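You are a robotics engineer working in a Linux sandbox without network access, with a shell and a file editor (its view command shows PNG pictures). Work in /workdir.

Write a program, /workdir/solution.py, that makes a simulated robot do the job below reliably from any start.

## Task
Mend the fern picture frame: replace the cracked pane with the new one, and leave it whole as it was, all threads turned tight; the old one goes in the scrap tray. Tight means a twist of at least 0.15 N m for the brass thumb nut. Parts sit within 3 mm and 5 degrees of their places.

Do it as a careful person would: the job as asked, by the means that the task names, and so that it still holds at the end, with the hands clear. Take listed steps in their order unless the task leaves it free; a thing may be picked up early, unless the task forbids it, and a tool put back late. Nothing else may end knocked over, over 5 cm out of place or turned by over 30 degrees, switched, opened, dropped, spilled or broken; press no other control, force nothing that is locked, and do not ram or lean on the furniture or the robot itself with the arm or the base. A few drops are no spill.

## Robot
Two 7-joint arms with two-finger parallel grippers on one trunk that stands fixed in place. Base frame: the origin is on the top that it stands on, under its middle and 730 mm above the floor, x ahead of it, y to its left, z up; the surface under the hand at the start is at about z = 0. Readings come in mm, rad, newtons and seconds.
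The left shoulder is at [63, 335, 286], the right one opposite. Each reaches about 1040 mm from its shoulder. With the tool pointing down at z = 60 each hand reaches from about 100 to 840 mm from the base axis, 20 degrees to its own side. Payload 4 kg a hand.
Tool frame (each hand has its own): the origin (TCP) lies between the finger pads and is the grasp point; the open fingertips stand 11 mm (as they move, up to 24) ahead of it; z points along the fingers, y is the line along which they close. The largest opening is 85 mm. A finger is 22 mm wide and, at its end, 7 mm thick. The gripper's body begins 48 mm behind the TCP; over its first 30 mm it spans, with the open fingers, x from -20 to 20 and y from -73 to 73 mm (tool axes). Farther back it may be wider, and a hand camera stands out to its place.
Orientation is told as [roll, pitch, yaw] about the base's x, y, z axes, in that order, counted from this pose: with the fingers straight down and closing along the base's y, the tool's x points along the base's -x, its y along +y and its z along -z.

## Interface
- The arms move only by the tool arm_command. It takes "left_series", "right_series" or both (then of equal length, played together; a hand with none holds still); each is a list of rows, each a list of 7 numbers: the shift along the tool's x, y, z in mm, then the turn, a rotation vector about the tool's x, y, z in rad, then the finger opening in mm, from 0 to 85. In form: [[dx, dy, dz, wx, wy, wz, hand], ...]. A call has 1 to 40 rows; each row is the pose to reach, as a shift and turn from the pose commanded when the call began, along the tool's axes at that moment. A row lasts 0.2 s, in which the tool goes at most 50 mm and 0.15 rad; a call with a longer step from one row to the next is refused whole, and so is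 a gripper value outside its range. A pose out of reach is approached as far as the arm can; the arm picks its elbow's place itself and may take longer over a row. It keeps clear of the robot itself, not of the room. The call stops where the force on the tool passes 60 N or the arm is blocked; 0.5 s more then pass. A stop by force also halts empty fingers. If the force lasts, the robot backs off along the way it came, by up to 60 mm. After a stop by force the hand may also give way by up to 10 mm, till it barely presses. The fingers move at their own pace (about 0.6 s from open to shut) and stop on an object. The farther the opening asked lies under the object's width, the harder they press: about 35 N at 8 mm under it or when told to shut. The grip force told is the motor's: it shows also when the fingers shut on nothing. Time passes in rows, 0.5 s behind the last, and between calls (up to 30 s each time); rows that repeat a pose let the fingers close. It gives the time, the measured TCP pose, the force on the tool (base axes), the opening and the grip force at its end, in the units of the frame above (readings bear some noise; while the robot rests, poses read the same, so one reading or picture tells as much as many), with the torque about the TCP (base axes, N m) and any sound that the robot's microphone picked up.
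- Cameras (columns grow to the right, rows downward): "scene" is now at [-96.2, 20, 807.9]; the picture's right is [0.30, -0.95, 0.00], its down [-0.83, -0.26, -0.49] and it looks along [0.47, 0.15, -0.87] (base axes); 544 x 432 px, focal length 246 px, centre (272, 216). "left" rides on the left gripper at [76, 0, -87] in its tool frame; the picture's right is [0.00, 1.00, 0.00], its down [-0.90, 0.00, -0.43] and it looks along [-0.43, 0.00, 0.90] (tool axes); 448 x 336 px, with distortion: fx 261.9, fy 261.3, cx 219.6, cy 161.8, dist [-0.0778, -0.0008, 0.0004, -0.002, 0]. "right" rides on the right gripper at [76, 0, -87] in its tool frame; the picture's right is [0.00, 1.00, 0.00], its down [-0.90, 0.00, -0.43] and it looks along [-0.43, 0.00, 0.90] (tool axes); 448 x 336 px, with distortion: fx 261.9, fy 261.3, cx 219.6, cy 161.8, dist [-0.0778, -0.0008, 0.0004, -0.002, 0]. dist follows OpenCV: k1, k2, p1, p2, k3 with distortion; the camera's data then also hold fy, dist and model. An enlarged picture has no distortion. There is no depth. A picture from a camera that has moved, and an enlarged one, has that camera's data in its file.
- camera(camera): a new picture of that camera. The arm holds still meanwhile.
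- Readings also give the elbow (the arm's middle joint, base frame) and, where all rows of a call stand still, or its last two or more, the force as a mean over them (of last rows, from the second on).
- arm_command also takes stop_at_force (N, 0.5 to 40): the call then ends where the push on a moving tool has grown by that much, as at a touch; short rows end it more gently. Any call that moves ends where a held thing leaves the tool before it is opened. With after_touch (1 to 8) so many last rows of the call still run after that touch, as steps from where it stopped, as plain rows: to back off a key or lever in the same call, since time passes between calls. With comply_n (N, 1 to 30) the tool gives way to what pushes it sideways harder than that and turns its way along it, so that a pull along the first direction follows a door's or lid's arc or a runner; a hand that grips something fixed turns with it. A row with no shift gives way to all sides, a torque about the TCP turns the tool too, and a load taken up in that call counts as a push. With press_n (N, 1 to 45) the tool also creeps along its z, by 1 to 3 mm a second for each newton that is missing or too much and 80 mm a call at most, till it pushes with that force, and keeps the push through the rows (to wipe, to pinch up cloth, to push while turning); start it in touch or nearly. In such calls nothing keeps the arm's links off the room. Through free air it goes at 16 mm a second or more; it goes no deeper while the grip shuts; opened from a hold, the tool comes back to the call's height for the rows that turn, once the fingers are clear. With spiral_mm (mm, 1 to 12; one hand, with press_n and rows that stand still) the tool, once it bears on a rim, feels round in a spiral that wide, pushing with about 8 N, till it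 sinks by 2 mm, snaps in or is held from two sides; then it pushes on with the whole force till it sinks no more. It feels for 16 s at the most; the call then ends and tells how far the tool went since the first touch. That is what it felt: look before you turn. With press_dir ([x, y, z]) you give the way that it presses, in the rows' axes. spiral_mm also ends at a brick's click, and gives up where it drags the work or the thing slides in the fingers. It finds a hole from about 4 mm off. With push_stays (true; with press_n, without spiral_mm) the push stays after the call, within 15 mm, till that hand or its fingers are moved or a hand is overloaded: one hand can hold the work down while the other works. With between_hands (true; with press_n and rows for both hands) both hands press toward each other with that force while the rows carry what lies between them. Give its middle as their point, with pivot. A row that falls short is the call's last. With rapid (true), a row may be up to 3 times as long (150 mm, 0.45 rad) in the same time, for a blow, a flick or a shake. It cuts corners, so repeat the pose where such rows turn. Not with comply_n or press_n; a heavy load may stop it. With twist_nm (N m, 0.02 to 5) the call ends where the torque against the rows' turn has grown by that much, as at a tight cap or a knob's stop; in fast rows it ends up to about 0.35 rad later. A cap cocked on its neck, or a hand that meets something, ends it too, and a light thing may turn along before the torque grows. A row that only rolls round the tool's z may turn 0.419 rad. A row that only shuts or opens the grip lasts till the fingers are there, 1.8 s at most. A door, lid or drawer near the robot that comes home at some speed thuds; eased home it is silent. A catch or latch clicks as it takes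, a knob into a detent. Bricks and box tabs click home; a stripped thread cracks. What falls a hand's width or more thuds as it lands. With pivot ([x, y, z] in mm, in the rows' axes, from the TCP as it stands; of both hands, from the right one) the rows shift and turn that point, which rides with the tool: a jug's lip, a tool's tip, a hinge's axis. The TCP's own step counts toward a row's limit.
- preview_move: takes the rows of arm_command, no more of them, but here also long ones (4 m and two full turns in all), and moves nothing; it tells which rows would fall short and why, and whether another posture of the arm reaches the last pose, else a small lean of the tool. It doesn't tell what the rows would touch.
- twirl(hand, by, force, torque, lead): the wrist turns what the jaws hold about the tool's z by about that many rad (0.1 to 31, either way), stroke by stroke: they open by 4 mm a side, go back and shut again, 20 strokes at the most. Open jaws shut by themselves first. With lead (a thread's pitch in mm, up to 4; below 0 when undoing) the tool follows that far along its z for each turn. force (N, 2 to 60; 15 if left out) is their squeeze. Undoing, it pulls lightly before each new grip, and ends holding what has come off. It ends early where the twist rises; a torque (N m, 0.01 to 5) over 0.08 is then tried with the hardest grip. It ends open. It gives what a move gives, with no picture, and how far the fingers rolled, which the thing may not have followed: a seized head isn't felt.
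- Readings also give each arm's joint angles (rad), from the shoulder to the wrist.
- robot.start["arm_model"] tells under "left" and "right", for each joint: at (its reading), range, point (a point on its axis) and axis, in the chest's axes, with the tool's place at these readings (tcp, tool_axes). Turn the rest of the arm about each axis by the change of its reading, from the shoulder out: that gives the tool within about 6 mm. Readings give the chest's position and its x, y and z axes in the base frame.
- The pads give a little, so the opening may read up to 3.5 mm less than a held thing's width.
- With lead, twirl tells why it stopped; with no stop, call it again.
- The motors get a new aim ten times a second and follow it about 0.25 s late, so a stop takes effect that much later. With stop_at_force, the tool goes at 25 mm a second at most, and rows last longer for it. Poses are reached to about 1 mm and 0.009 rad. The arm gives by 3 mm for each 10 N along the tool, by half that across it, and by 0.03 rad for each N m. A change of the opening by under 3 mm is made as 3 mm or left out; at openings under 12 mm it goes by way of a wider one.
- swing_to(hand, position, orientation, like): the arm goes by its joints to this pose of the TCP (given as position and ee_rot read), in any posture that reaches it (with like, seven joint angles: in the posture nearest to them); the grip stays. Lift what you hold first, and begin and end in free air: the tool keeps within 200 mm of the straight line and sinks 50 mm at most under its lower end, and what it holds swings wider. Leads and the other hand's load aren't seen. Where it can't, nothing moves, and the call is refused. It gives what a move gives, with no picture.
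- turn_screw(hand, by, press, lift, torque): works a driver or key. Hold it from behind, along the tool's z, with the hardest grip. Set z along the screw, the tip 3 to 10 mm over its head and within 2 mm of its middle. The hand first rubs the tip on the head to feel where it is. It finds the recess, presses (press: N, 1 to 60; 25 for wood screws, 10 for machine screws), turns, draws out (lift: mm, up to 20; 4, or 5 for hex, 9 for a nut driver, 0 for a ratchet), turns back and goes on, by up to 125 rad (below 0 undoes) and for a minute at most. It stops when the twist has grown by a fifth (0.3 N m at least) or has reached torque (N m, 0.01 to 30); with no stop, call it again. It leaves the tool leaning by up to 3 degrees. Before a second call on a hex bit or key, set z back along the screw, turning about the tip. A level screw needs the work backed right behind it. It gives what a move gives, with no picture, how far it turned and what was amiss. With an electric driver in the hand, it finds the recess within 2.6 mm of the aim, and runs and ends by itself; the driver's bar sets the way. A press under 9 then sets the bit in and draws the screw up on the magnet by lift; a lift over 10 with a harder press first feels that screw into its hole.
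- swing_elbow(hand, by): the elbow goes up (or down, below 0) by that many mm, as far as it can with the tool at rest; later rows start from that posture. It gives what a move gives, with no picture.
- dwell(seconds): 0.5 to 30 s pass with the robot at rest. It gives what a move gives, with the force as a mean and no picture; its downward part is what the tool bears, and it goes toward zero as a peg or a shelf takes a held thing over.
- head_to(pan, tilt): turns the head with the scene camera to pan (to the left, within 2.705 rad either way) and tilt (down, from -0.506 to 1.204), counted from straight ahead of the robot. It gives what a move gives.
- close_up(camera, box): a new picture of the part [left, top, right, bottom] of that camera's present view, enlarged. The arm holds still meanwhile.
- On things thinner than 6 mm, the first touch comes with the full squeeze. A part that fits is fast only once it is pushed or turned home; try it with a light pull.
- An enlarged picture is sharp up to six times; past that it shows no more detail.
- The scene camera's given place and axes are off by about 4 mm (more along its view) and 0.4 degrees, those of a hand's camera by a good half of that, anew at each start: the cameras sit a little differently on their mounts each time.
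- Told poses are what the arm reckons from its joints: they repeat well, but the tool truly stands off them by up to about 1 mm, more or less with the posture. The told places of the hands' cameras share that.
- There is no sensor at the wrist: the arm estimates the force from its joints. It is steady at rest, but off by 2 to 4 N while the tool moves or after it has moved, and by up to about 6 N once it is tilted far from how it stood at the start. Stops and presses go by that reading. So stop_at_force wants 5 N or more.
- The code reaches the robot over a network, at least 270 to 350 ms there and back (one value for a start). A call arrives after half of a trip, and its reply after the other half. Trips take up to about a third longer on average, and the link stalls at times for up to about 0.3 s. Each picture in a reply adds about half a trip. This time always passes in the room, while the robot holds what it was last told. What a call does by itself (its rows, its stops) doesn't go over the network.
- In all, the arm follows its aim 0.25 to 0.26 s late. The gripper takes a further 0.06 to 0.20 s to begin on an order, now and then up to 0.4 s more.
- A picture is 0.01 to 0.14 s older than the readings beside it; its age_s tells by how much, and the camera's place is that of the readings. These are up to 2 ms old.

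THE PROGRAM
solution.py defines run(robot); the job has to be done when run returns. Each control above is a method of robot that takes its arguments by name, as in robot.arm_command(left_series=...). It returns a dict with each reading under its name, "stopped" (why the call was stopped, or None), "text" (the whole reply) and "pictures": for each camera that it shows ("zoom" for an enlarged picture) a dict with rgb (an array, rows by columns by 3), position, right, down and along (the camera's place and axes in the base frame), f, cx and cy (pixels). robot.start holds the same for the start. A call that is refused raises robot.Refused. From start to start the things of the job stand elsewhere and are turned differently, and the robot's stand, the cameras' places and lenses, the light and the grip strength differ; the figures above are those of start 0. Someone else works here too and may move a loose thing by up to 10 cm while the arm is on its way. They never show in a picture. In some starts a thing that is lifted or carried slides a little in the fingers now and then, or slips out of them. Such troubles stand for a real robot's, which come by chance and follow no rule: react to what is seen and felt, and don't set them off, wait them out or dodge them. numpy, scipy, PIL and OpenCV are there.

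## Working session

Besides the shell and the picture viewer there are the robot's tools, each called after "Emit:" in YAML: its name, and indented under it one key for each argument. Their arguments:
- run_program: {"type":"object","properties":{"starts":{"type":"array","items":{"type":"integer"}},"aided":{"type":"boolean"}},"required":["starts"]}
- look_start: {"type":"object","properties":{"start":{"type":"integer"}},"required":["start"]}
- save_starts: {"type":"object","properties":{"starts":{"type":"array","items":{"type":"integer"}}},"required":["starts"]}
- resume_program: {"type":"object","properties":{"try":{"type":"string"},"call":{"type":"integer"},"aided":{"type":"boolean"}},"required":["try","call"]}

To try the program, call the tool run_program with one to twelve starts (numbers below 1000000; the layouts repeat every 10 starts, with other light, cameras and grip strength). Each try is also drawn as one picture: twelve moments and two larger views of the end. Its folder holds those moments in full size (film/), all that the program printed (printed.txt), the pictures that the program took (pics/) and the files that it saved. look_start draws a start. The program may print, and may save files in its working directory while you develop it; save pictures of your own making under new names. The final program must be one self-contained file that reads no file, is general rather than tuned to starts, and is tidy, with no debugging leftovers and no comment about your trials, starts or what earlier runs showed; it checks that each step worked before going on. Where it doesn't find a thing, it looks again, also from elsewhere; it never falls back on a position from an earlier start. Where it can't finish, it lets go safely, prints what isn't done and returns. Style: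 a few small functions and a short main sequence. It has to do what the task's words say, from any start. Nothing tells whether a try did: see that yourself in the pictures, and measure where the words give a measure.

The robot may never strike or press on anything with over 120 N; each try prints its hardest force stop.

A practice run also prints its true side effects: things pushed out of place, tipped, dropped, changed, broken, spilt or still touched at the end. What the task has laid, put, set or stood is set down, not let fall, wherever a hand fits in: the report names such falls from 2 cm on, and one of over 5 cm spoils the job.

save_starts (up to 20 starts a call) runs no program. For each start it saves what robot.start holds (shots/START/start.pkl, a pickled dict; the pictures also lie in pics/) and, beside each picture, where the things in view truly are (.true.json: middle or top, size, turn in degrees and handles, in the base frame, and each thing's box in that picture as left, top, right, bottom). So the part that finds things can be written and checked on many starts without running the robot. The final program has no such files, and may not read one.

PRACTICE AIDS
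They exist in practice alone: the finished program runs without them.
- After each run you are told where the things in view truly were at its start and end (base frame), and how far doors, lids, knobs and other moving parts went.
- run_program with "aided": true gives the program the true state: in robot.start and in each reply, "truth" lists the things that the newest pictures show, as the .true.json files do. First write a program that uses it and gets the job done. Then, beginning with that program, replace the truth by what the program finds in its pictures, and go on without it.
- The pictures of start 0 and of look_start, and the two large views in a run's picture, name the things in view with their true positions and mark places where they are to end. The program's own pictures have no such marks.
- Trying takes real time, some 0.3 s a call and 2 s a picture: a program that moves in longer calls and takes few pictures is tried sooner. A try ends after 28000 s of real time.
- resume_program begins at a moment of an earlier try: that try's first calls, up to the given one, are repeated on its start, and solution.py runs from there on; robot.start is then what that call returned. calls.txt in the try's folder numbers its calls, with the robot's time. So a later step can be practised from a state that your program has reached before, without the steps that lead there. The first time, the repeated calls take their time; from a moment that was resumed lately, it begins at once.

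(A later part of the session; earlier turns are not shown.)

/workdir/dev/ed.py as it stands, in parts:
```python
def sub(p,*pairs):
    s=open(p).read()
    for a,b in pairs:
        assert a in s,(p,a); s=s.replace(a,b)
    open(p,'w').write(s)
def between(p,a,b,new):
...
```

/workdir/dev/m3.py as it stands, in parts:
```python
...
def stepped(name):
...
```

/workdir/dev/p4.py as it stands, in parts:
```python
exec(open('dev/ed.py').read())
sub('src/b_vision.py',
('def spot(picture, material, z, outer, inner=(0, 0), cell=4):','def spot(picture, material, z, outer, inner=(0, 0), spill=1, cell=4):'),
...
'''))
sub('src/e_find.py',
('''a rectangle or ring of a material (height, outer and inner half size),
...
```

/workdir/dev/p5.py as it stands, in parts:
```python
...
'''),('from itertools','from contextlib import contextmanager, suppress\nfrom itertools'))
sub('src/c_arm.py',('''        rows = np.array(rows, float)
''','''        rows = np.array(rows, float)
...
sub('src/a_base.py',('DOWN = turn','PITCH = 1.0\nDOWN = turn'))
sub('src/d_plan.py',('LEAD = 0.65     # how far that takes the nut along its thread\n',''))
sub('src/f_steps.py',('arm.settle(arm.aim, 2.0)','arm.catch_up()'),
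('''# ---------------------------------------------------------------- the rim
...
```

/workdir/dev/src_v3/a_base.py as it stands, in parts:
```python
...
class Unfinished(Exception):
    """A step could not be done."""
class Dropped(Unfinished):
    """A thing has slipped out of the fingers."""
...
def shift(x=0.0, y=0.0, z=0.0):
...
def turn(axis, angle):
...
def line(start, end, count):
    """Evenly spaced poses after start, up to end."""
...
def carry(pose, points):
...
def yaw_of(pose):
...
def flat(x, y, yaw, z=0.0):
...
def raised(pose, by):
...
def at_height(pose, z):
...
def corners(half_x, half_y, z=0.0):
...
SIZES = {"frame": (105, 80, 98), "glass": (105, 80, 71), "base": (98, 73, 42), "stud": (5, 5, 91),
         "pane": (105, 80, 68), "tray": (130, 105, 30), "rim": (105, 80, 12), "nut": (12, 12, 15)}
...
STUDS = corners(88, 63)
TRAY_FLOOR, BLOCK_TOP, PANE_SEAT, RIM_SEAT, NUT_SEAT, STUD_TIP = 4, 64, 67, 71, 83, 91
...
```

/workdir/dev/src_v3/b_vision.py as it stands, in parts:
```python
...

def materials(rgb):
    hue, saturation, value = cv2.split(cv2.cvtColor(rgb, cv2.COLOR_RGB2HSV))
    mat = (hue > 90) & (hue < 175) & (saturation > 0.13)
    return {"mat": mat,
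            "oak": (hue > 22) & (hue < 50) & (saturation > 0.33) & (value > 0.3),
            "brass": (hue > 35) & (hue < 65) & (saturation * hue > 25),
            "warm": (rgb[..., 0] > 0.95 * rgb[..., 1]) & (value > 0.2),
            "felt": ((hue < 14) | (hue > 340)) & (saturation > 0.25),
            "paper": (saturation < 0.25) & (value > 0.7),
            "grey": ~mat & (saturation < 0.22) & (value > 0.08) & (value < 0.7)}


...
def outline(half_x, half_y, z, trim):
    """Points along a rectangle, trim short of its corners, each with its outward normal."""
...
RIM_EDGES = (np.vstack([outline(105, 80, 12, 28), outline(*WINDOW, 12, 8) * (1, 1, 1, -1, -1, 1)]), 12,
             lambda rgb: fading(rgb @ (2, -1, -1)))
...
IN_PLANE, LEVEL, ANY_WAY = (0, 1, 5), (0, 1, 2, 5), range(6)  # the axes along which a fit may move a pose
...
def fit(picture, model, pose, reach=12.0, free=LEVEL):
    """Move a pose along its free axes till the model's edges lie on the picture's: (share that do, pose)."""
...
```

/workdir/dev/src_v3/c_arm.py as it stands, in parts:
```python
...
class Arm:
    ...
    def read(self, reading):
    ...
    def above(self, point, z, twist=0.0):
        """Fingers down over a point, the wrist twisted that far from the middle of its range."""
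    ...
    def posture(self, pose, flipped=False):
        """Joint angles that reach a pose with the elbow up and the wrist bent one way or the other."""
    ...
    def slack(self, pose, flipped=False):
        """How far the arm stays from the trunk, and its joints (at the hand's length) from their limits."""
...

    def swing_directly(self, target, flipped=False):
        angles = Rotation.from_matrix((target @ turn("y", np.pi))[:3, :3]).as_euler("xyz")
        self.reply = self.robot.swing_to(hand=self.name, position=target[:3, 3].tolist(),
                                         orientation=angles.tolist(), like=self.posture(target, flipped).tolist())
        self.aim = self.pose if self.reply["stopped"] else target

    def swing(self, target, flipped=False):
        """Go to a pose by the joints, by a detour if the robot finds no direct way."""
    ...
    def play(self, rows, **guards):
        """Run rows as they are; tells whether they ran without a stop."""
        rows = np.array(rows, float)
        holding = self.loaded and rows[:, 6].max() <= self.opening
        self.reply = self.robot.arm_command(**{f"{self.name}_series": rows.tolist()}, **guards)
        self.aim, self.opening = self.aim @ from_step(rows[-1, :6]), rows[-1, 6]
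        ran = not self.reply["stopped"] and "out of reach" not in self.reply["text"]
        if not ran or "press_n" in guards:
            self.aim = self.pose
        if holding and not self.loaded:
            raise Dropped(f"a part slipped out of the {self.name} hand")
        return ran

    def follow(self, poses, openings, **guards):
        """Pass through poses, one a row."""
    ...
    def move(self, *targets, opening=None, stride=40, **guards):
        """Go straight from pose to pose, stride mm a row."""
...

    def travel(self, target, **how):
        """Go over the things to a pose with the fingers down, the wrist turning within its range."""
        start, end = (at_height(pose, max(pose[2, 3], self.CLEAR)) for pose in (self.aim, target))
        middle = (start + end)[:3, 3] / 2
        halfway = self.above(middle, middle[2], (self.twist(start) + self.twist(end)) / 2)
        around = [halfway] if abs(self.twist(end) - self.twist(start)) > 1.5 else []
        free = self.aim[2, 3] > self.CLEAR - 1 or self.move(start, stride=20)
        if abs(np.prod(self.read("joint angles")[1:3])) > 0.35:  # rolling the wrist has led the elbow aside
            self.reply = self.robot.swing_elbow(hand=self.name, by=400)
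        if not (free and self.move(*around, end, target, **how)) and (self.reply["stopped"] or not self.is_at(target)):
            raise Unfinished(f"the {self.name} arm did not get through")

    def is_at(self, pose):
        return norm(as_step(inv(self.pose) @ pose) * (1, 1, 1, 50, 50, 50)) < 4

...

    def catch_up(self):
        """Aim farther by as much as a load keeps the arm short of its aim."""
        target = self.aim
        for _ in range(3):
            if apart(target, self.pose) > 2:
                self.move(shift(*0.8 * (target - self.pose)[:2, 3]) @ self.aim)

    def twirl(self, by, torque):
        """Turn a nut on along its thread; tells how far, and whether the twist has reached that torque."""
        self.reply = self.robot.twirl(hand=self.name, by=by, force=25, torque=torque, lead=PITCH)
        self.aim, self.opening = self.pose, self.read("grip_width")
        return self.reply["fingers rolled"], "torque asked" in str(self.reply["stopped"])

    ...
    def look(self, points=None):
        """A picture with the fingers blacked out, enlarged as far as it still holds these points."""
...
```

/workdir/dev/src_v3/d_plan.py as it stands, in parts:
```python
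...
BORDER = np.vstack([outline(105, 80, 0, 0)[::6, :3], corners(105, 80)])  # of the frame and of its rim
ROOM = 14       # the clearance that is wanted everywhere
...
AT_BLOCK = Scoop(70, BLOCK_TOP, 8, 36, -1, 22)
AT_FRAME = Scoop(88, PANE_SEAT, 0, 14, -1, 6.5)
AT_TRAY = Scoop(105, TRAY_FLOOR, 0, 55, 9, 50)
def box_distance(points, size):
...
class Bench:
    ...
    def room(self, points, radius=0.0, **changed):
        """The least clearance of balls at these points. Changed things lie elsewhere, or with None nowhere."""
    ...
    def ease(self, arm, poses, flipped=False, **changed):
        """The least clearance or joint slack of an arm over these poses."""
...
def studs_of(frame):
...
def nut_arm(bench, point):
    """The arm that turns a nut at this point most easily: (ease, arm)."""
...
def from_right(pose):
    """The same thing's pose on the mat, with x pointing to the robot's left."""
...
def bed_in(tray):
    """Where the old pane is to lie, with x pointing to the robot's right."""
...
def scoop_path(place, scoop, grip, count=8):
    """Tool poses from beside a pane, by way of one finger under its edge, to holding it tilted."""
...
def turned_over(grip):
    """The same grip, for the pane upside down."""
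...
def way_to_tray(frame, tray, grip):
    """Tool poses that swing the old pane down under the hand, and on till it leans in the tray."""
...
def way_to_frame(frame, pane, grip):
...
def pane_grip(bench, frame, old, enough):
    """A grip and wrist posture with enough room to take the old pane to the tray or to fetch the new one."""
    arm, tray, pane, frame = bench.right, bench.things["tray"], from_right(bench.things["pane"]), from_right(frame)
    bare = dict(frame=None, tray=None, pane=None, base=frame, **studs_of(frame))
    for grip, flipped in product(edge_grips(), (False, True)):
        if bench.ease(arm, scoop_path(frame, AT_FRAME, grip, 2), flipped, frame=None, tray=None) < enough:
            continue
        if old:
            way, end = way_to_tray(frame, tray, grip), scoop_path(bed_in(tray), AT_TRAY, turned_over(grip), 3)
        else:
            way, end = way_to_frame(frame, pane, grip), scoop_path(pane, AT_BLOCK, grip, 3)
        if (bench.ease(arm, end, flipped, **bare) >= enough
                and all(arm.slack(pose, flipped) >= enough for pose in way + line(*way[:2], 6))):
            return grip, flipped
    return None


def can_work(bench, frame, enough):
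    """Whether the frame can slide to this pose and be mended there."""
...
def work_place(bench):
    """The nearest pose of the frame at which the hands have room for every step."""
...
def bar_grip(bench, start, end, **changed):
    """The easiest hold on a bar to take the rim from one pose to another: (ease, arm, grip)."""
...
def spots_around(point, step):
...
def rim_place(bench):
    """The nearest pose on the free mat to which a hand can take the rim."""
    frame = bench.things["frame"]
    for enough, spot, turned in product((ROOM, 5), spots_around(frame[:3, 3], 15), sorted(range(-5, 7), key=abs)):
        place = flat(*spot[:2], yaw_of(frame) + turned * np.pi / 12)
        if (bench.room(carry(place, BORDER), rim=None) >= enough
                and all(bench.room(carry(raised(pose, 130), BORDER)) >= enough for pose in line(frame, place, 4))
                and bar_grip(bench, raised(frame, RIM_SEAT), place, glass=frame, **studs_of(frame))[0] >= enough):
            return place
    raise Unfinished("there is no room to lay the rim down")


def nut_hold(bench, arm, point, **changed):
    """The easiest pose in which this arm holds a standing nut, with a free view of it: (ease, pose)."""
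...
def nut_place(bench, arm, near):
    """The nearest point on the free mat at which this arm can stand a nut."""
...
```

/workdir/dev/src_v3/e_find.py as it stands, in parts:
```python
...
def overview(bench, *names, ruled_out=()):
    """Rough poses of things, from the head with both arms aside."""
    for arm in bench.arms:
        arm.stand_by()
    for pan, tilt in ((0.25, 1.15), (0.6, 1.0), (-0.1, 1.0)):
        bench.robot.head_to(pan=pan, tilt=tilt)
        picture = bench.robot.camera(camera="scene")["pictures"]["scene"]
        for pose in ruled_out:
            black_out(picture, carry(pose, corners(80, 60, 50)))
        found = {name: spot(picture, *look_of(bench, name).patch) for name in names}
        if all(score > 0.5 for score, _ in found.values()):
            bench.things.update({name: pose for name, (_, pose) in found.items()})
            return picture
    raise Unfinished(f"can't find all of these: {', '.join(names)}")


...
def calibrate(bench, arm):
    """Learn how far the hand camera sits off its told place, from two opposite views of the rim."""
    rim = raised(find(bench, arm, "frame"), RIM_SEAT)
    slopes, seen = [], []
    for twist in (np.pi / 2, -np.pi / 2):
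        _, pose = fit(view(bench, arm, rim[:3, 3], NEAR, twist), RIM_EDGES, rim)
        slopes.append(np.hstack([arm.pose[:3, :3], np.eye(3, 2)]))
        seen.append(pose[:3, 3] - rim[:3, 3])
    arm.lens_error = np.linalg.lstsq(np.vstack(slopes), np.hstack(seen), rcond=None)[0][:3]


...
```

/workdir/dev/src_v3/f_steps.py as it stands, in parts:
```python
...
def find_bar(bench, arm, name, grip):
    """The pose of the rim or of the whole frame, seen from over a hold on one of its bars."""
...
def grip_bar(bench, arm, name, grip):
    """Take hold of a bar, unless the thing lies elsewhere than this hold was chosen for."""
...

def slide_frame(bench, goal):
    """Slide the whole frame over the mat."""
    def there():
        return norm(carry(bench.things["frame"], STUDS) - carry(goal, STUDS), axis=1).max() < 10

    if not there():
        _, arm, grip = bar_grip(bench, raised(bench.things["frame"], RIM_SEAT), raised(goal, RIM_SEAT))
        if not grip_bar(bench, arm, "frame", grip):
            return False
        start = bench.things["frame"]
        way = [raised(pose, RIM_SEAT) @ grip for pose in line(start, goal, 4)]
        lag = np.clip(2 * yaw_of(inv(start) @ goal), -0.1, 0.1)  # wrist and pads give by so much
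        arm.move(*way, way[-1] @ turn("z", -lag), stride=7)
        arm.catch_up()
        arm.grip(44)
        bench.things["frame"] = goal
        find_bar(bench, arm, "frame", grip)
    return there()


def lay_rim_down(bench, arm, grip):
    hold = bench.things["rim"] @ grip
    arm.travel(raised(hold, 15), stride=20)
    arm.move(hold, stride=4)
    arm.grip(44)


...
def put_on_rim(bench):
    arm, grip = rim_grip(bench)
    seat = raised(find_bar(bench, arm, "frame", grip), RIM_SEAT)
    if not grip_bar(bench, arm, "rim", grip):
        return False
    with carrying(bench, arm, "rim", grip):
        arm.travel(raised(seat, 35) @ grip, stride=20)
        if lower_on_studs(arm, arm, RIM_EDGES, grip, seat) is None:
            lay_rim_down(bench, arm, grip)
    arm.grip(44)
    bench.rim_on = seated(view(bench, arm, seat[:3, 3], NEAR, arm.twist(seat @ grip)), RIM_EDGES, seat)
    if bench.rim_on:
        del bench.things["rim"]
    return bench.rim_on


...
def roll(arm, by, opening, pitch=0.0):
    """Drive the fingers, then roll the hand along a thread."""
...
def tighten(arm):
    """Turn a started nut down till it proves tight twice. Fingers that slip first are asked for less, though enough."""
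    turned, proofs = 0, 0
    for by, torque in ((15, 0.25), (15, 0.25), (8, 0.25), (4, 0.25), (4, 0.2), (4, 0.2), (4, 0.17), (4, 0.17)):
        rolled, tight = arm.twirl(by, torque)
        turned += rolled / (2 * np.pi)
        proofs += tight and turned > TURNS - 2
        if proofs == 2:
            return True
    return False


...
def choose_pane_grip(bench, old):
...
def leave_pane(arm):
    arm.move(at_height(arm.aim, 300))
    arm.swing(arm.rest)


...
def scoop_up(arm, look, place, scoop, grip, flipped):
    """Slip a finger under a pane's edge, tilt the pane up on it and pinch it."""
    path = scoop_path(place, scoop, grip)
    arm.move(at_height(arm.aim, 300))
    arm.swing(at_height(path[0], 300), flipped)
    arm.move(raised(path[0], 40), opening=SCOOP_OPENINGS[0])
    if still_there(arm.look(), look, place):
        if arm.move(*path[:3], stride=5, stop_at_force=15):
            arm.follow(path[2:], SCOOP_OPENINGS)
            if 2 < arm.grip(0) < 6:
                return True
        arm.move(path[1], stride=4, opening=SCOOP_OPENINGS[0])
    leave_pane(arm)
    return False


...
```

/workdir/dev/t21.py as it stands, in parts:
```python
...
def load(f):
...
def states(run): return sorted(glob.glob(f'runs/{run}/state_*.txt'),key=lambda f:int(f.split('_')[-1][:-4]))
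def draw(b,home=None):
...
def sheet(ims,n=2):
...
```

```bash
cd /workdir && for s in 41 44; do grep -B1 -A0 "^[0-9]* twirl" <(grep "^[0-9]" runs/017_start$s/log.txt) | sed -E 's/ +/ /g; s/force=25.*lead=1.0//; s/\[[-0-9.,]*\] \[[-0-9.,]*\] ([0-9.]* [0-9.]* \[)/\1/; s/the twist at the wrist rose to the torque asked for/T/g' | cut -c1-170; done
```

```text
311 arm_c r 1 t 900.2 [240.0,297.3,114.5] 34.0 0.0 [ 1.6 1.1 1. 0.9 -0.9 1.5 -1.7] ['stops so far: 1']
312 twirl r 0 by=15  t 960.3 [240.4,297.7,114.0] 34.8 0.1 [ 1.5 1. 0.5 0.9 -0.4 1.3 -2.9] ['stops so far: 1', 'fingers rolled: 13.614', 'strokes: 5']
313 twirl r 0 by=15  t 1031.7 [241.1,298.1,112.6] 34.8 0.1 [ 1.4 1. 0.3 0.8 -0.2 1.3 -2.3] ['stops so far: 1', 'fingers rolled: 14.992', 'strokes: 6']
314 twirl r 0 by=8  t 1079.5 [241.3,298.3,112.4] 35.2 0.1 [ 1.3 1. 0. 0.8 -0. 1.3 -1. ] T ['stops so far: 1', 'fingers rolled: 5.603', 'strokes: 5', 'stopped: T']
315 twirl r 0 by=4  t 1091.3 [241.6,298.2,112.3] 33.2 0.2 [ 1.3 1. 0. 0.8 -0. 1.3 -1.1] T ['stops so far: 1', 'fingers rolled: 0.035', 'strokes: 2', 'stopped: T']
--
335 arm_c l 1 t 1134.3 [367.4,302.8,115.7] 33.5 0.1 [-0.8 1. -1.5 2.2 1.1 1.2 0.9] ['stops so far: 1']
336 twirl l 0 by=15  t 1196.2 [367.1,303.2,113.0] 34.5 0.0 [-0.8 0.9 -1.5 2.2 1. 1.1 3. ] ['stops so far: 1', 'fingers rolled: 14.661', 'strokes: 6']
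337 twirl l 0 by=15  t 1266.9 [367.1,303.7,111.5] 34.5 0.0 [-0.8 0.7 -1.2 2.2 0.9 0.8 2.5] ['stops so far: 1', 'fingers rolled: 14.992', 'strokes: 6']
338 twirl l 0 by=8  t 1303.5 [367.0,303.5,111.3] 34.0 0.0 [-0.5 0.4 -0.7 2.2 0.5 0.6 1.1] T ['stops so far: 1', 'fingers rolled: 4.067', 'strokes: 4', 'stopped: T']
339 twirl l 0 by=4  t 1315.2 [367.1,303.2,111.3] 34.0 0.1 [-0.5 0.4 -0.7 2.2 0.5 0.6 1.2] T ['stops so far: 1', 'fingers rolled: 0.017', 'strokes: 2', 'stopped: T']
--
359 arm_c r 1 t 1361.7 [373.6,128.0,114.4] 34.0 0.1 [ 1.5 1. 1.2 1.4 -1. 1.4 -1.4] ['stops so far: 1']
360 twirl r 0 by=15  t 1422.1 [373.7,127.6,114.0] 33.2 0.0 [ 1.4 0.9 0.8 1.4 -0.6 1.1 -3. ] ['stops so far: 1', 'fingers rolled: 13.963', 'strokes: 5']
361 twirl r 0 by=15  t 1493.8 [373.6,127.0,112.6] 34.0 0.1 [ 1.3 0.8 0.5 1.4 -0.4 1.1 -2.4] ['stops so far: 1', 'fingers rolled: 14.992', 'strokes: 6']
362 twirl r 0 by=8  t 1551.2 [374.1,127.3,112.7] 33.5 0.0 [ 0.9 0.8 -0.1 1.4 0.1 1. -0.4] T ['stops so far: 1', 'fingers rolled: 5.498', 'strokes: 7', 'stopped: T']
363 twirl r 0 by=4  t 1564.0 [374.1,127.1,112.5] 34.5 0.0 [ 1. 0.8 -0. 1.4 0. 1. -0.8] T ['stops so far: 1', 'fingers rolled: 0.384', 'strokes: 2', 'stopped: T']
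--
380 arm_c r 1 t 1595.3 [248.8,122.3,114.6] 34.0 0.1 [ 1.8 0.9 1.1 1.7 -0.8 1.2 -1.3] ['stops so far: 1']
381 twirl r 0 by=15  t 1666.3 [248.1,121.5,113.2] 34.8 0.0 [ 1.3 0.6 0.2 1.6 -0.1 0.9 -1.2] ['stops so far: 1', 'fingers rolled: 14.992', 'strokes: 6']
382 twirl r 0 by=15  t 1728.2 [247.6,121.4,112.0] 34.5 0.0 [ 1.6 0.7 0.7 1.7 -0.5 1. -3. ] ['stops so far: 1', 'fingers rolled: 14.661', 'strokes: 6']
383 twirl r 0 by=8  t 1774.8 [247.8,122.6,111.6] 34.5 0.0 [ 0.9 0.7 -0.4 1.6 0.3 0.9 0.2] T ['stops so far: 1', 'fingers rolled: 4.259', 'strokes: 5', 'stopped: T']
384 twirl r 0 by=4  t 1791.6 [247.8,122.2,111.7] 34.0 0.0 [ 1. 0.7 -0.2 1.6 0.2 0.9 -0.3] T ['stops so far: 1', 'fingers rolled: 1.623', 'strokes: 3', 'stopped: T']
311 arm_c r 1 t 884.5 [233.0,266.2,115.1] 34.0 0.1 [ 1.7 1.1 1.1 1.1 -0.9 1.4 -1.5] 
312 twirl r 0 by=15  t 944.5 [231.8,269.2,112.6] 34.0 0.0 [ 1.5 1. 0.6 1.1 -0.5 1.3 -3. ] ['fingers rolled: 13.788', 'strokes: 5']
313 twirl r 0 by=15  t 1015.9 [231.4,268.1,110.0] 34.0 0.0 [ 1.4 0.9 0.4 1.1 -0.3 1.2 -2.4] ['fingers rolled: 14.992', 'strokes: 6']
314 twirl r 0 by=8  t 1064.8 [231.2,268.1,109.1] 33.3 0.1 [ 1.2 0.9 -0.2 1.1 0.2 1.2 -0.2] T ['fingers rolled: 6.824', 'strokes: 5', 'stopped: T']
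315 twirl r 0 by=4  t 1076.5 [231.1,268.2,109.0] 33.3 0.0 [ 1.2 0.9 -0.2 1.1 0.2 1.2 -0.3] T ['fingers rolled: 0.0', 'strokes: 2', 'stopped: T']
--
332 arm_c r 1 t 1109.5 [357.4,279.6,115.2] 34.0 0.1 [ 1.3 1.1 0.8 0.7 -0.7 1.5 -1.8] 
333 twirl r 0 by=15  t 1169.4 [359.2,279.4,112.9] 34.0 0.1 [ 1.2 1.1 0.4 0.7 -0.4 1.4 -2.8] ['fingers rolled: 13.439', 'strokes: 5']
334 twirl r 0 by=15  t 1239.8 [359.0,279.7,110.4] 34.0 0.1 [ 1.2 1.1 0.3 0.7 -0.2 1.4 -2.1] ['fingers rolled: 14.992', 'strokes: 6']
335 twirl r 0 by=8  t 1281.2 [359.3,280.0,108.8] 33.3 0.1 [ 1.2 1.1 0.2 0.7 -0.2 1.3 -1.9] T ['fingers rolled: 6.685', 'strokes: 4', 'stopped: T']
336 twirl r 0 by=4  t 1293.0 [358.6,279.9,109.0] 33.3 0.0 [ 1.2 1.1 0.2 0.7 -0.2 1.4 -1.9] T ['fingers rolled: 0.017', 'strokes: 2', 'stopped: T']
--
353 arm_c r 1 t 1326.4 [372.4,105.5,114.8] 34.0 0.0 [ 1.5 1. 1.2 1.5 -0.9 1.3 -1.4] 
354 twirl r 0 by=15  t 1386.6 [373.5,104.6,112.9] 34.0 0.1 [ 1.4 0.8 0.8 1.5 -0.6 1.1 -3. ] ['fingers rolled: 13.963', 'strokes: 5']
355 twirl r 0 by=15  t 1457.3 [373.3,103.3,109.7] 34.0 0.0 [ 1.2 0.8 0.5 1.5 -0.4 1. -2.4] ['fingers rolled: 14.992', 'strokes: 6']
356 twirl r 0 by=8  t 1496.8 [373.0,104.0,108.4] 34.0 0.2 [ 0.9 0.7 -0.1 1.4 0. 1. -0.6] T ['fingers rolled: 4.887', 'strokes: 4', 'stopped: T']
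357 twirl r 0 by=4  t 1508.8 [373.3,104.0,108.3] 33.7 0.0 [ 0.9 0.7 -0. 1.4 0. 1. -0.7] T ['fingers rolled: 0.14', 'strokes: 2', 'stopped: T']
--
377 arm_c l 1 t 1550.7 [248.0,95.4,115.2] 34.0 0.0 [-0. 0.9 -1.5 2.2 1. 1.1 0.9] 
378 twirl l 0 by=15  t 1612.4 [248.1,94.6,112.9] 34.0 0.2 [-0. 1.1 -1.6 2.2 1.1 1.3 3.1] ['fingers rolled: 14.835', 'strokes: 6']
379 twirl l 0 by=15  t 1683.5 [247.4,94.2,111.4] 34.0 0.1 [ 0. 0.8 -1.4 2.2 1. 1.1 2.5] ['fingers rolled: 14.992', 'strokes: 6']
380 twirl l 0 by=8  t 1719.2 [246.9,94.3,111.9] 33.3 0.1 [ 0.2 0.5 -0.9 2.2 0.6 0.7 0.8] T ['fingers rolled: 3.962', 'strokes: 4', 'stopped: T']
381 twirl l 0 by=4  t 1733.7 [246.6,94.7,112.3] 34.3 0.1 [ 0.3 0.5 -0.8 2.2 0.6 0.7 0.7] T ['fingers rolled: 0.716', 'strokes: 2', 'stopped: T']
```

View /workdir/start0/pics/000_scene.png

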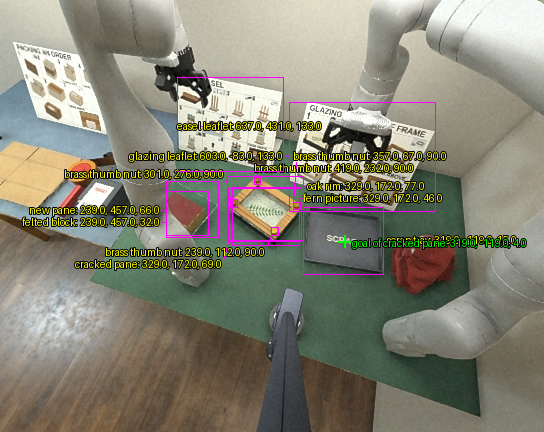

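```bash
cd /workdir && grep -h "blocked" runs/01[3-7]_*/log.txt | sed -E 's/.*(stopped in row|stopped)/\1/; s/row [0-9]+/row N/' | cut -c1-110 | sort | uniq -c; grep -l blocked runs/*/log.txt; cat > dev/e10.py <<'E'
import sys; sys.path.insert(0,'dev')
from ed import *
between('src/c_arm.py','    def travel(self','    def is_at(self','''    def hop(self, *targets, **how):
        """Go straight up, over the things from pose to pose, and straight down at the last."""
        start, *way = (at_height(pose, max(pose[2, 3], self.CLEAR)) for pose in (self.aim, *targets))
        free = self.aim[2, 3] > self.CLEAR - 1 or self.move(start, stride=20)
        through = free and self.move(*way, targets[-1], **how)
        if not through and (self.reply["stopped"] or not self.is_at(targets[-1])):
            raise Unfinished(f"the {self.name} arm did not get through")

    def travel(self, target, **how):
        """Hop to a pose with the fingers down. The wrist makes its long turns well away from the trunk."""
        if abs(self.twist(target) - self.twist(self.aim)) < 1:
            return self.hop(target, **how)
        _, y, z = (self.aim + target)[:3, 3] / 2
        lane = np.array([320, self.side * max(self.side * y, -180)])
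        before, middle, after = (self.above(lane, max(z, self.CLEAR), twist)
                                 for twist in (self.twist(self.aim), 0, self.twist(target)))
        self.hop(before, middle, **how)
        self.raise_elbow()
        return self.hop(after, target, **how)

    def raise_elbow(self):
        """Bring the elbow back up if it has strayed aside, as it does when the wrist rolls."""
        if abs(np.prod(self.read("joint angles")[1:3])) > 0.25:
            self.reply = self.robot.swing_elbow(hand=self.name, by=400)

''')
sub('src/c_arm.py',
('''    def swing_directly(self''','''    def can_pass(self, poses, flipped, enough):
        """Whether the arm goes straight from pose to pose with enough slack, no joint winding past its end."""
        way = [pose for ends in zip(poses, poses[1:]) for pose in line(*ends, 5)]
        return (all(self.slack(pose, flipped) >= enough for pose in way)
                and np.abs(np.diff([self.posture(pose, flipped) for pose in way], axis=0)).max() < 2)

    def aloft(self, pose):
        """A pose lifted into free air by the shoulder alone."""
        hinge = flat(*self.shoulder[:2], -self.side * self.posture(pose)[0], self.shoulder[2])
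        while pose[2, 3] < 270:
            pose = hinge @ turn("y", -0.02) @ inv(hinge) @ pose
        return pose

    def swing_directly(self'''),
('''        if holding and not self.loaded:
            raise Dropped(f"a part slipped out of the {self.name} hand")
''','''        if holding and not self.loaded:
            raise Dropped(f"a part slipped out of the {self.name} hand")
        if "blocked" in str(self.reply["stopped"]):
            raise Unfinished(f"something is in the {self.name} arm's way")
'''))
between('src/c_arm.py','    def catch_up(self','    def twirl(self','')
sub('src/d_plan.py',
('''        if old:
            way, end = way_to_tray(frame, tray, grip), scoop_path(bed_in(tray), AT_TRAY, turned_over(grip), 3)
        else:
            way, end = way_to_frame(frame, pane, grip), scoop_path(pane, AT_BLOCK, grip, 3)
        if (bench.ease(arm, end, flipped, **bare) >= enough
                and all(arm.slack(pose, flipped) >= enough for pose in way + line(*way[:2], 6))):
''','''        if old:
            way, far = way_to_tray(frame, tray, grip), scoop_path(bed_in(tray), AT_TRAY, turned_over(grip), 3)
        else:
            way, far = way_to_frame(frame, pane, grip)[::-1], scoop_path(pane, AT_BLOCK, grip, 3)
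        if bench.ease(arm, far, flipped, **bare) >= enough and arm.can_pass(near + way + far[::-1], flipped, enough):
'''),
('''        if bench.ease(arm, scoop_path(frame, AT_FRAME, grip, 2), flipped, frame=None, tray=None) < enough:
''','''        near = scoop_path(frame, AT_FRAME, grip, 2)
        if bench.ease(arm, near, flipped, frame=None, tray=None) < enough:
'''),
('product((ROOM, 5), spots_around(frame','product((ROOM, 5, 1), spots_around(frame'))
sub('src/b_vision.py',('''def materials(rgb):''','''def white_balanced(picture):
    """The picture without its colour cast, its palest fifth being taken for grey."""
    rgb = picture["rgb"].astype(float)
    white = rgb[rgb.min(-1) >= np.percentile(rgb.min(-1), 80)].mean(0)
    return dict(picture, rgb=np.clip(rgb * white.mean() / white, 0, 255).astype(np.uint8))


def materials(rgb):'''))
sub('src/e_find.py',
('''picture = bench.robot.camera(camera="scene")["pictures"]["scene"]''','''picture = white_balanced(bench.robot.camera(camera="scene")["pictures"]["scene"])'''),
('''    arm.lens_error = np.linalg.lstsq(np.vstack(slopes), np.hstack(seen), rcond=None)[0][:3]
''','''    errors = np.linalg.lstsq(np.vstack(slopes), np.hstack(seen), rcond=None)[0]
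    arm.lens_error, bench.things["frame"] = errors[:3], shift(*errors[3:]) @ bench.things["frame"]
'''))
between('src/f_steps.py','def slide_frame(','def lay_rim_down(','''def misfit(pose, goal):
    """How far the frame's corners are from where they would be at a goal."""
    return norm((carry(pose, STUDS) - carry(goal, STUDS))[:, :2], axis=1).max()


def slide_frame(bench, goal):
    """Slide the whole frame over the mat. Wrist and pads give under the load, so the last bit goes by sight."""
    if misfit(bench.things["frame"], goal) < 6:
        return True
    end = raised(goal, RIM_SEAT)
    _, arm, grip = bar_grip(bench, raised(bench.things["frame"], RIM_SEAT), end)
    if not grip_bar(bench, arm, "frame", grip):
        return False
    arm.move(*(pose @ grip for pose in line(raised(bench.things["frame"], RIM_SEAT), end, 4)), stride=7)
    for _ in range(5):
        share, seen = fit(arm.look(), RIM_EDGES, end, 16, IN_PLANE)
        if share < 0.55 or misfit(seen, end) < 1.5:
            break
        arm.move(end @ inv(seen) @ arm.aim, stride=4)
    arm.grip(44)
    bench.things["frame"] = goal
    return misfit(find_bar(bench, arm, "frame", grip), goal) < 6


''')
sub('src/f_steps.py',
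('arm.travel(raised(hold, 15), stride=20)','arm.hop(raised(hold, 15), stride=20)'),
('arm.travel(raised(seat, 35) @ grip, stride=20)','arm.hop(raised(seat, 35) @ grip, stride=20)'),
('''        rolled, tight = arm.twirl(by, torque)
''','''        roll(arm, arm.twist(arm.pose) - 1.4, 34)
        rolled, tight = arm.twirl(by, torque)
'''),
('''    arm.move(at_height(arm.aim, 300))
    arm.swing(arm.rest)''','''    arm.move(raised(arm.aim, 40), arm.aloft(arm.aim))
    arm.swing(arm.rest)'''),
('''    arm.swing(at_height(path[0], 300), flipped)''','''    arm.swing(arm.aloft(path[0]), flipped)'''),
('''            if 2 < arm.grip(0) < 6:
                return True''','''            if 2 < arm.grip(0) < 6:
                return True'''))
E
python dev/e10.py && python dev/build.py dev/m3.py && python dev/names.py
```

```text
      1 stopped in row N (right hand): the arm was blocked (forearm on something outside); the commanded pose is now t
     24 stopped in row N (right hand): the arm was blocked (upper arm on something outside); the commanded pose is now
      4 stopped in row N (right hand): the arm was blocked; the commanded pose is now the measured one']
runs/010_start17/log.txt
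runs/015_start20/log.txt
runs/015_start28/log.txt
runs/015_start37/log.txt
runs/017_start40/log.txt
runs/017_start41/log.txt
runs/017_start43/log.txt
undefined set() unused {'__getattr__', '__init__', 'scene', 'restore', 'warnings', 'time'}
lines 1268 long [1204, 1205, 1206, 1224, 1233, 1253, 1260, 1264]
```

```bash
cd /workdir && for r in 010_start17 015_start20 015_start28 015_start37 017_start41; do echo "-- $r"; grep "^[0-9]* .* r \|=== step" runs/$r/log.txt | grep -m1 -B8 blocked | sed -E 's/ +/ /g; s/\[[-0-9.,]*\] \[[-0-9.,]*\] ([0-9.]* [0-9.]* \[)/\1/' | cut -c1-170; done
```

```text
-- 010_start17
222 arm_c r 3 t 690.0 [380.2,-300.2,300.4] 85.3 0.1 [ 0.1 0.1 -0. 1.8 0. 1.3 0. ] 
223 swing r 0 t 697.5 [353.0,487.0,300.5] 85.3 0.0 [ 1.1 1. 0.1 0.7 2.3 -0.8 -0.3] 
224 arm_c r 5 t 699.4 [353.5,486.3,121.9] 60.5 0.1 [ 1. 1.2 -0.1 0.9 2.1 -0.6 0.1] 
226 arm_c r 16 stop_at_force=15 t 703.8 [337.8,521.9,81.7] 60.5 0.0 [ 1. 1.3 -0.1 0.7 2.1 -0.6 0. ] 
227 arm_c r 8 t 706.2 [340.7,513.6,131.0] 14.0 0.1 [ 0.9 1.3 -0.5 0.9 1.9 -0.5 0.5] 
228 arm_c r 1 t 707.4 [340.4,514.3,131.0] 0.0 34.9 [ 0.8 1.3 -0.5 0.9 1.9 -0.5 0.5] 
229 arm_c r 33 t 715.3 [298.1,187.3,131.3] 0.0 35.7 [ 1.1 1.2 -0.1 2.4 -0.1 -1.9 1.6] 
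230 arm_c r 2 t 716.5 [297.9,187.3,160.0] 0.0 35.1 [ 1.1 1.1 -0.1 2.4 -0.1 -1.8 1.6] 
231 arm_c r 25 t 722.8 [339.6,-65.0,292.5] 0.0 35.2 [-0.1 0.8 -1.7 1.7 -2.3 -1.6 2.9] stopped in row 17 (right hand): the arm was blocked (forearm on something outside); 
-- 015_start20
160 arm_c r 2 t 578.0 [517.4,-425.2,120.0] 85.1 0.1 [-0.6 0.7 -0.6 1.7 0.5 0.9 0.4] 
162 arm_c r 2 t 579.7 [517.0,-425.5,160.5] 85.1 0.0 [-0.6 0.6 -0.6 1.6 0.4 1. 0.4] 
163 arm_c r 4 t 582.1 [554.3,-401.4,279.8] 85.1 0.0 [-0.5 0.6 -0.7 1.3 0.4 1.4 0.5] 
165 arm_c r 7 t 585.5 [547.8,-381.4,120.1] 85.1 0.1 [-0.4 0.7 -0.4 1.6 0.3 0.9 -0.3] 
167 arm_c r 2 t 587.2 [549.4,-381.6,47.0] 36.5 0.0 [-0.3 0.8 -0.4 1.7 0.4 0.8 -0.3] 
168 arm_c r 4 stop_at_force=12 t 588.8 [548.1,-381.6,27.0] 36.5 0.0 [-0.3 0.8 -0.4 1.7 0.4 0.7 -0.3] 
169 arm_c r 1 t 590.7 [548.4,-381.7,27.3] 22.7 39.0 [-0.3 0.8 -0.4 1.7 0.4 0.7 -0.3] 
170 arm_c r 7 t 592.9 [548.6,-381.6,160.3] 22.7 39.4 [-0.4 0.6 -0.5 1.6 0.3 1. -0.3] 
171 arm_c r 21 t 596.3 [535.8,-415.1,159.7] 22.7 39.6 [-0.6 0.7 -0.7 1.6 0.5 1.1 0.7] stopped in row 13 (right hand): the arm was blocked (upper arm on something outside)
-- 015_start28
101 arm_c r 12 t 245.0 [232.7,318.5,114.4] 32.4 0.2 [ 1.6 1.1 0.9 0.8 -0.8 1.5 -1.7] 
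102 arm_c r 14 t 250.5 [233.4,318.9,116.5] 22.0 24.5 [ 1.1 1.2 -0.9 0.7 0.8 1.5 1.8] 
103 arm_c r 12 t 255.5 [233.1,319.0,115.8] 32.4 0.1 [ 1.6 1.1 0.9 0.8 -0.8 1.5 -1.8] 
104 arm_c r 14 t 261.2 [233.4,318.7,117.0] 22.9 27.5 [ 1.1 1.2 -0.9 0.7 0.8 1.5 1.8] 
105 arm_c r 12 t 266.2 [233.6,318.8,116.5] 32.0 0.1 [ 1.6 1.1 0.9 0.8 -0.8 1.5 -1.7] 
106 arm_c r 14 t 271.6 [232.8,318.7,120.8] 22.9 27.3 [ 1.1 1.2 -0.8 0.7 0.8 1.5 1.8] 
107 arm_c r 5 stop_at_force=8 t 273.4 [233.0,318.8,141.2] 22.9 27.4 [ 1.1 1.1 -0.8 0.7 0.8 1.5 1.8] 
108 arm_c r 1 t 277.2 [232.7,318.8,160.2] 22.9 27.2 [ 1.1 1.1 -0.8 0.6 0.7 1.6 1.8] 
109 arm_c r 24 t 282.7 [450.5,-167.6,160.8] 22.9 27.7 [-0.2 0.6 -0.8 1.8 0.5 1. 1.9] stopped in row 20 (right hand): the arm was blocked (upper arm on something outside);
-- 015_start37
178 arm_c r 12 t 619.8 [245.6,170.1,115.2] 31.8 0.2 [ 1.8 1. 1.1 1.5 -0.9 1.3 -1.4] 
179 arm_c r 14 t 625.0 [246.6,170.1,117.4] 22.4 29.8 [ 0.7 1. -1.1 1.4 0.9 1.3 1.4] 
180 arm_c r 12 t 629.7 [245.8,170.4,116.5] 32.5 0.1 [ 1.8 1. 1.1 1.5 -0.9 1.3 -1.4] 
181 arm_c r 14 t 634.9 [246.9,170.3,118.4] 22.8 30.5 [ 0.7 1. -1.1 1.4 0.9 1.3 1.4] 
182 arm_c r 12 t 639.6 [245.8,170.2,116.9] 31.8 0.1 [ 1.8 1. 1.1 1.5 -0.9 1.3 -1.4] 
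183 arm_c r 14 t 644.7 [246.0,169.9,121.9] 22.8 24.9 [ 0.7 1. -1.1 1.4 0.9 1.3 1.4] 
184 arm_c r 5 stop_at_force=8 t 646.5 [246.2,170.1,141.7] 22.8 25.6 [ 0.7 1. -1.1 1.4 0.9 1.3 1.4] 
185 arm_c r 1 t 651.4 [245.9,170.0,161.6] 22.8 25.2 [ 0.7 0.9 -1.1 1.4 0.9 1.3 1.4] 
186 arm_c r 29 t 656.1 [441.8,-178.2,161.0] 22.8 24.7 [-0.2 0.6 -0.9 1.8 0.5 1. 0.6] stopped in row 20 (right hand): the arm was blocked (upper arm on something outside);
-- 017_start41
256 arm_c r 9 stop_at_force=10 t 787.1 [312.2,105.4,102.9] 4.0 37.6 [-0.4 1.8 -1.1 2.2 0.9 -0.4 2.6] 
258 arm_c r 6 t 790.1 [312.5,106.3,119.9] 4.0 38.0 [-0.3 1.7 -1.1 2.2 0.9 -0.4 2.6] 
260 arm_c r 9 stop_at_force=10 t 793.8 [312.9,106.4,102.9] 4.0 37.3 [-0.4 1.8 -1.1 2.2 0.9 -0.4 2.6] 
262 arm_c r 7 stop_at_force=10 t 797.0 [312.5,105.9,90.5] 4.0 37.6 [-0.3 1.8 -1. 2.2 1. -0.4 2.6] 
265 arm_c r 1 t 806.5 [311.7,106.1,90.3] 4.0 37.7 [-0.3 1.8 -1. 2.2 1. -0.4 2.6] 
266 arm_c r 1 t 807.9 [312.4,106.4,90.1] 14.0 0.6 [-0.3 1.8 -1. 2.2 1. -0.4 2.6] 
267 arm_c r 8 t 810.4 [310.9,117.3,91.0] 60.5 0.2 [-0.2 1.6 -1. 2.2 0.8 -0.5 2.6] 
268 arm_c r 11 t 813.5 [313.4,74.3,99.3] 60.5 0.0 [-0.4 1.6 -1. 2.3 0.8 -0.4 2.6] 
269 arm_c r 6 t 815.3 [308.4,76.3,214.4] 60.5 0.0 [-0.4 1.3 -1.2 2.4 0.6 -0.4 2.4] stopped in row 5 (right hand): the arm was blocked; the commanded pose is now the measu
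```

```bash
cd /workdir && nproc && cat > dev/t31.py <<'E'
__name__='x'
exec(open('dev/t21.py').read())
import time,multiprocessing as mp
OFF={6:(-50,-150),7:(0,100),8:(0,100),9:(0,-200)}
def gap(b,n,m):
    A=b.things[n]; pts=carry(A,np.vstack([outline(*SIZES[n][:2],0,0)[:,:3],corners(*SIZES[n][:2])]))
    return box_distance(carry(inv(b.things[m]),pts)[:,:2],SIZES[m][:2]).min()
def make(i):
    L=i%10; b=load(states(f'017_start4{L}')[0])
    if i>=10:
        r=np.random.default_rng(i); dx,dy=OFF.get(L,(0,0))
        while True:
            b.things=dict(frame=flat(r.uniform(183,335)+dx,r.uniform(135,220)+dy,np.radians(r.uniform(-120,-60))),
              pane=flat(r.uniform(220,315)+dx,r.uniform(455,545)+dy,np.radians(r.uniform(*PY))),
              tray=flat(r.uniform(285,335)+dx,r.uniform(-140,-50)+dy,np.radians(r.uniform(*TY))))
            if min(gap(b,'frame','pane'),gap(b,'frame','tray'))>GAP and min(b.room(carry(b.things[n],BORDER),frame=None,pane=None,tray=None) for n in ('frame','pane'))>0: break
    return b
PY,TY,GAP=(-120,-60),(-105,-75),20
def whole(i):
    b=make(i); t=time.time(); home=b.things['frame']; out=[f'{i}']
    try:
        W=work_place(b); out.append('slide %s %.0f e%.0f'%((W-home)[:2,3].round(),np.degrees(yaw_of(inv(home)@W)),bar_grip(b,raised(home,RIM_SEAT),raised(W,RIM_SEAT))[0]))
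        nuts=[(nut_arm(b,p)[1],k,p) for k,p in enumerate(carry(W,STUDS))]
        out.append('lvl%d'%[e for e in (ROOM,ROOM/2,0,-99) if can_work(b,W,e)][0])
        b.things['frame']=W; R=b.things['rim']=rim_place(b); e,a,g=bar_grip(b,raised(W,RIM_SEAT),R,glass=W,**studs_of(W)); out.append('rim %s %s e%.0f q%.1f'%(R[:2,3],a.name[0],min(e,b.room(carry(R,BORDER),rim=None)),a.posture(R@g)[0]-.3*a.twist(R@g) if a is b.right else 9))
        for a,k,p in nuts:
            q=nut_place(b,a,p); e,h=nut_hold(b,a,q); b.things[f'nut {k}']=shift(*q); el=a.posture(h)[0]-.3*a.twist(h)
            out.append('%s%d,%d%s'%(a.name[0],q[0],q[1],'!%.1f'%el if a is b.right and el<.1 else ''))
        for old in (True,False):
            g,f=choose_pane_grip(b,old); fr=from_right(W); a=b.right
            way=scoop_path(fr,AT_FRAME,g,2)+(way_to_tray(fr,b.things['tray'],g)+scoop_path(bed_in(b.things['tray']),AT_TRAY,turned_over(g),3)[::-1] if old else way_to_frame(fr,from_right(b.things['pane']),g)[::-1]+scoop_path(from_right(b.things['pane']),AT_BLOCK,g,3)[::-1])
            Q=np.array([a.posture(p,f) for e in zip(way,way[1:]) for p in line(*e,5)])
            out.append('%s q6>%.2f q1>%.2f'%('F' if f else 'n',abs(Q[:,5]).min(),Q[:,0].min()))
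    except Unfinished as e: out.append('FAIL '+str(e))
    return ' '.join(out)+' %.0fs'%(time.time()-t)
E
cat > dev/t32.py <<'E'
import os; os.environ['OMP_NUM_THREADS']=os.environ['OPENBLAS_NUM_THREADS']='1'
exec(open('dev/t31.py').read())
__name__='__main__'
def job(i): return whole(i)
with mp.Pool() as p:
    for l in p.imap(job,eval(sys.argv[1])): print(l,flush=True)
E
python - <<'E'
exec(open('dev/t31.py').read())
for i in range(10):
    b=make(i); print(i,[(n,T[:2,3].round(),round(np.degrees(yaw_of(T))%180-180)) for n,T in b.things.items()],round(gap(b,'frame','pane')),round(gap(b,'frame','tray')))
E
time python dev/t32.py 'range(10)'
```

```text
2
0 [('frame', array([329., 169.]), -111), ('pane', array([239., 458.]), -104), ('tray', array([ 318., -122.]), -82)] 41 26
1 [('frame', array([290., 215.]), -117), ('pane', array([313., 548.]), -93), ('tray', array([332., -99.]), -117)] 101 25
2 [('frame', array([252., 218.]), -111), ('pane', array([286., 536.]), -95), ('tray', array([330., -52.]), -91)] 90 13
3 [('frame', array([331., 185.]), -66), ('pane', array([222., 460.]), -87), ('tray', array([ 309., -118.]), -78)] 63 43
4 [('frame', array([198., 173.]), -104), ('pane', array([280., 527.]), -61), ('tray', array([321., -99.]), -91)] 127 20
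5 [('frame', array([194., 192.]), -88), ('pane', array([270., 464.]), -75), ('tray', array([ 288., -114.]), -108)] 44 45
6 [('frame', array([194.,  24.]), -99), ('pane', array([234., 337.]), -98), ('tray', array([ 287., -271.]), -88)] 105 51
7 [('frame', array([230., 277.]), -68), ('pane', array([280., 627.]), -67), ('tray', array([305., -23.]), -70)] 96 70
8 [('frame', array([278., 269.]), -119), ('pane', array([302., 627.]), -61), ('tray', array([312., -35.]), -83)] 99 44
9 [('frame', array([179., -15.]), -105), ('pane', array([279., 279.]), -112), ('tray', array([ 311., -299.]), -71)] 92 49
0 slide [0. 0.] 10 e28 lvl14 rim [120. 145.] r e16 q1.9 r220,270 r440,30!0.0 r160,140 r170,20 n q6>1.24 q1>0.14 n q6>0.50 q1>0.28 9s
1 slide [15.  0.] 30 e28 lvl14 rim [135. 145.] r e10 q1.8 r140,180 l360,370 r390,70 r150,120 n q6>0.83 q1>0.34 n q6>0.31 q1>0.41 8s
2 slide [45. 15.] 20 e28 lvl14 rim [105. 145.] r e9 q1.6 r430,250 l370,380 r420,160 r130,130 n q6>0.83 q1>0.40 n q6>0.30 q1>0.51 6s
3 slide [-30. -15.] -20 e28 lvl14 rim [405. 415.] l e14 q9.0 r170,210 r420,260 r420,40!0.1 r180,80 n q6>1.24 q1>0.15 n q6>0.62 q1>0.24 3s
4 slide [105.  15.] 20 e28 lvl14 rim [135. 160.] r e8 q1.7 r230,330 r420,260 r440,120 l170,20 n q6>1.02 q1>0.21 F q6>0.93 q1>0.31 8s
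5 slide [105.   0.] 0 e28 lvl14 rim [135. 145.] r e5 q1.8 r140,180 l420,280 r400,50 r150,120 n q6>0.92 q1>0.23 n q6>0.64 q1>0.35 6s
6 slide [ 45. -30.] 20 e28 lvl7 rim [390. 190.] r e1 q0.3 l130,-100 r260,150 l140,-160 l380,150 n q6>0.96 q1>-0.38 n q6>0.77 q1>-0.24 14s
7 slide [105.  15.] -40 e14 lvl14 rim [120. 190.] r e7 q1.7 l340,450 l430,420 r150,190 r190,350 n q6>0.83 q1>0.48 F q6>0.56 q1>1.09 7s
8 slide [60. 15.] 20 e28 lvl14 rim [120. 175.] r e17 q1.7 l340,440 l430,420 r440,90 r290,130 n q6>0.69 q1>0.51 F q6>0.48 q1>1.07 4s
9 slide [45.  0.] 10 e28 lvl14 rim [405. -20.] r e14 q0.2 r170,140 r350,130 r400,-60 l150,-160 n q6>1.15 q1>-0.26 n q6>0.96 q1>-0.26 2s
real	0m34.102s
user	1m6.627s
sys	0m0.043s
```

```bash
cd /workdir && python - <<'E'
exec(open('dev/t31.py').read())
ims=[]
for i in range(10):
    b=make(i); print(i,b.FLOOR[b.free][:,1].min(),b.FLOOR[b.to_obstacle>20][:,1].min()-20,end=' | ')
    if i in (0,6,7,8): ims.append(draw(b))
sheet(ims)
E
```

```text
0 -544.0 -548.0 | 1 -548.0 -548.0 | 2 -540.0 -540.0 | 3 -548.0 -552.0 | 4 -544.0 -544.0 | 5 -544.0 -544.0 | 6 -600.0 -620.0 | 7 -444.0 -448.0 | 8 -444.0 -448.0 | 9 -600.0 -620.0 | 
```

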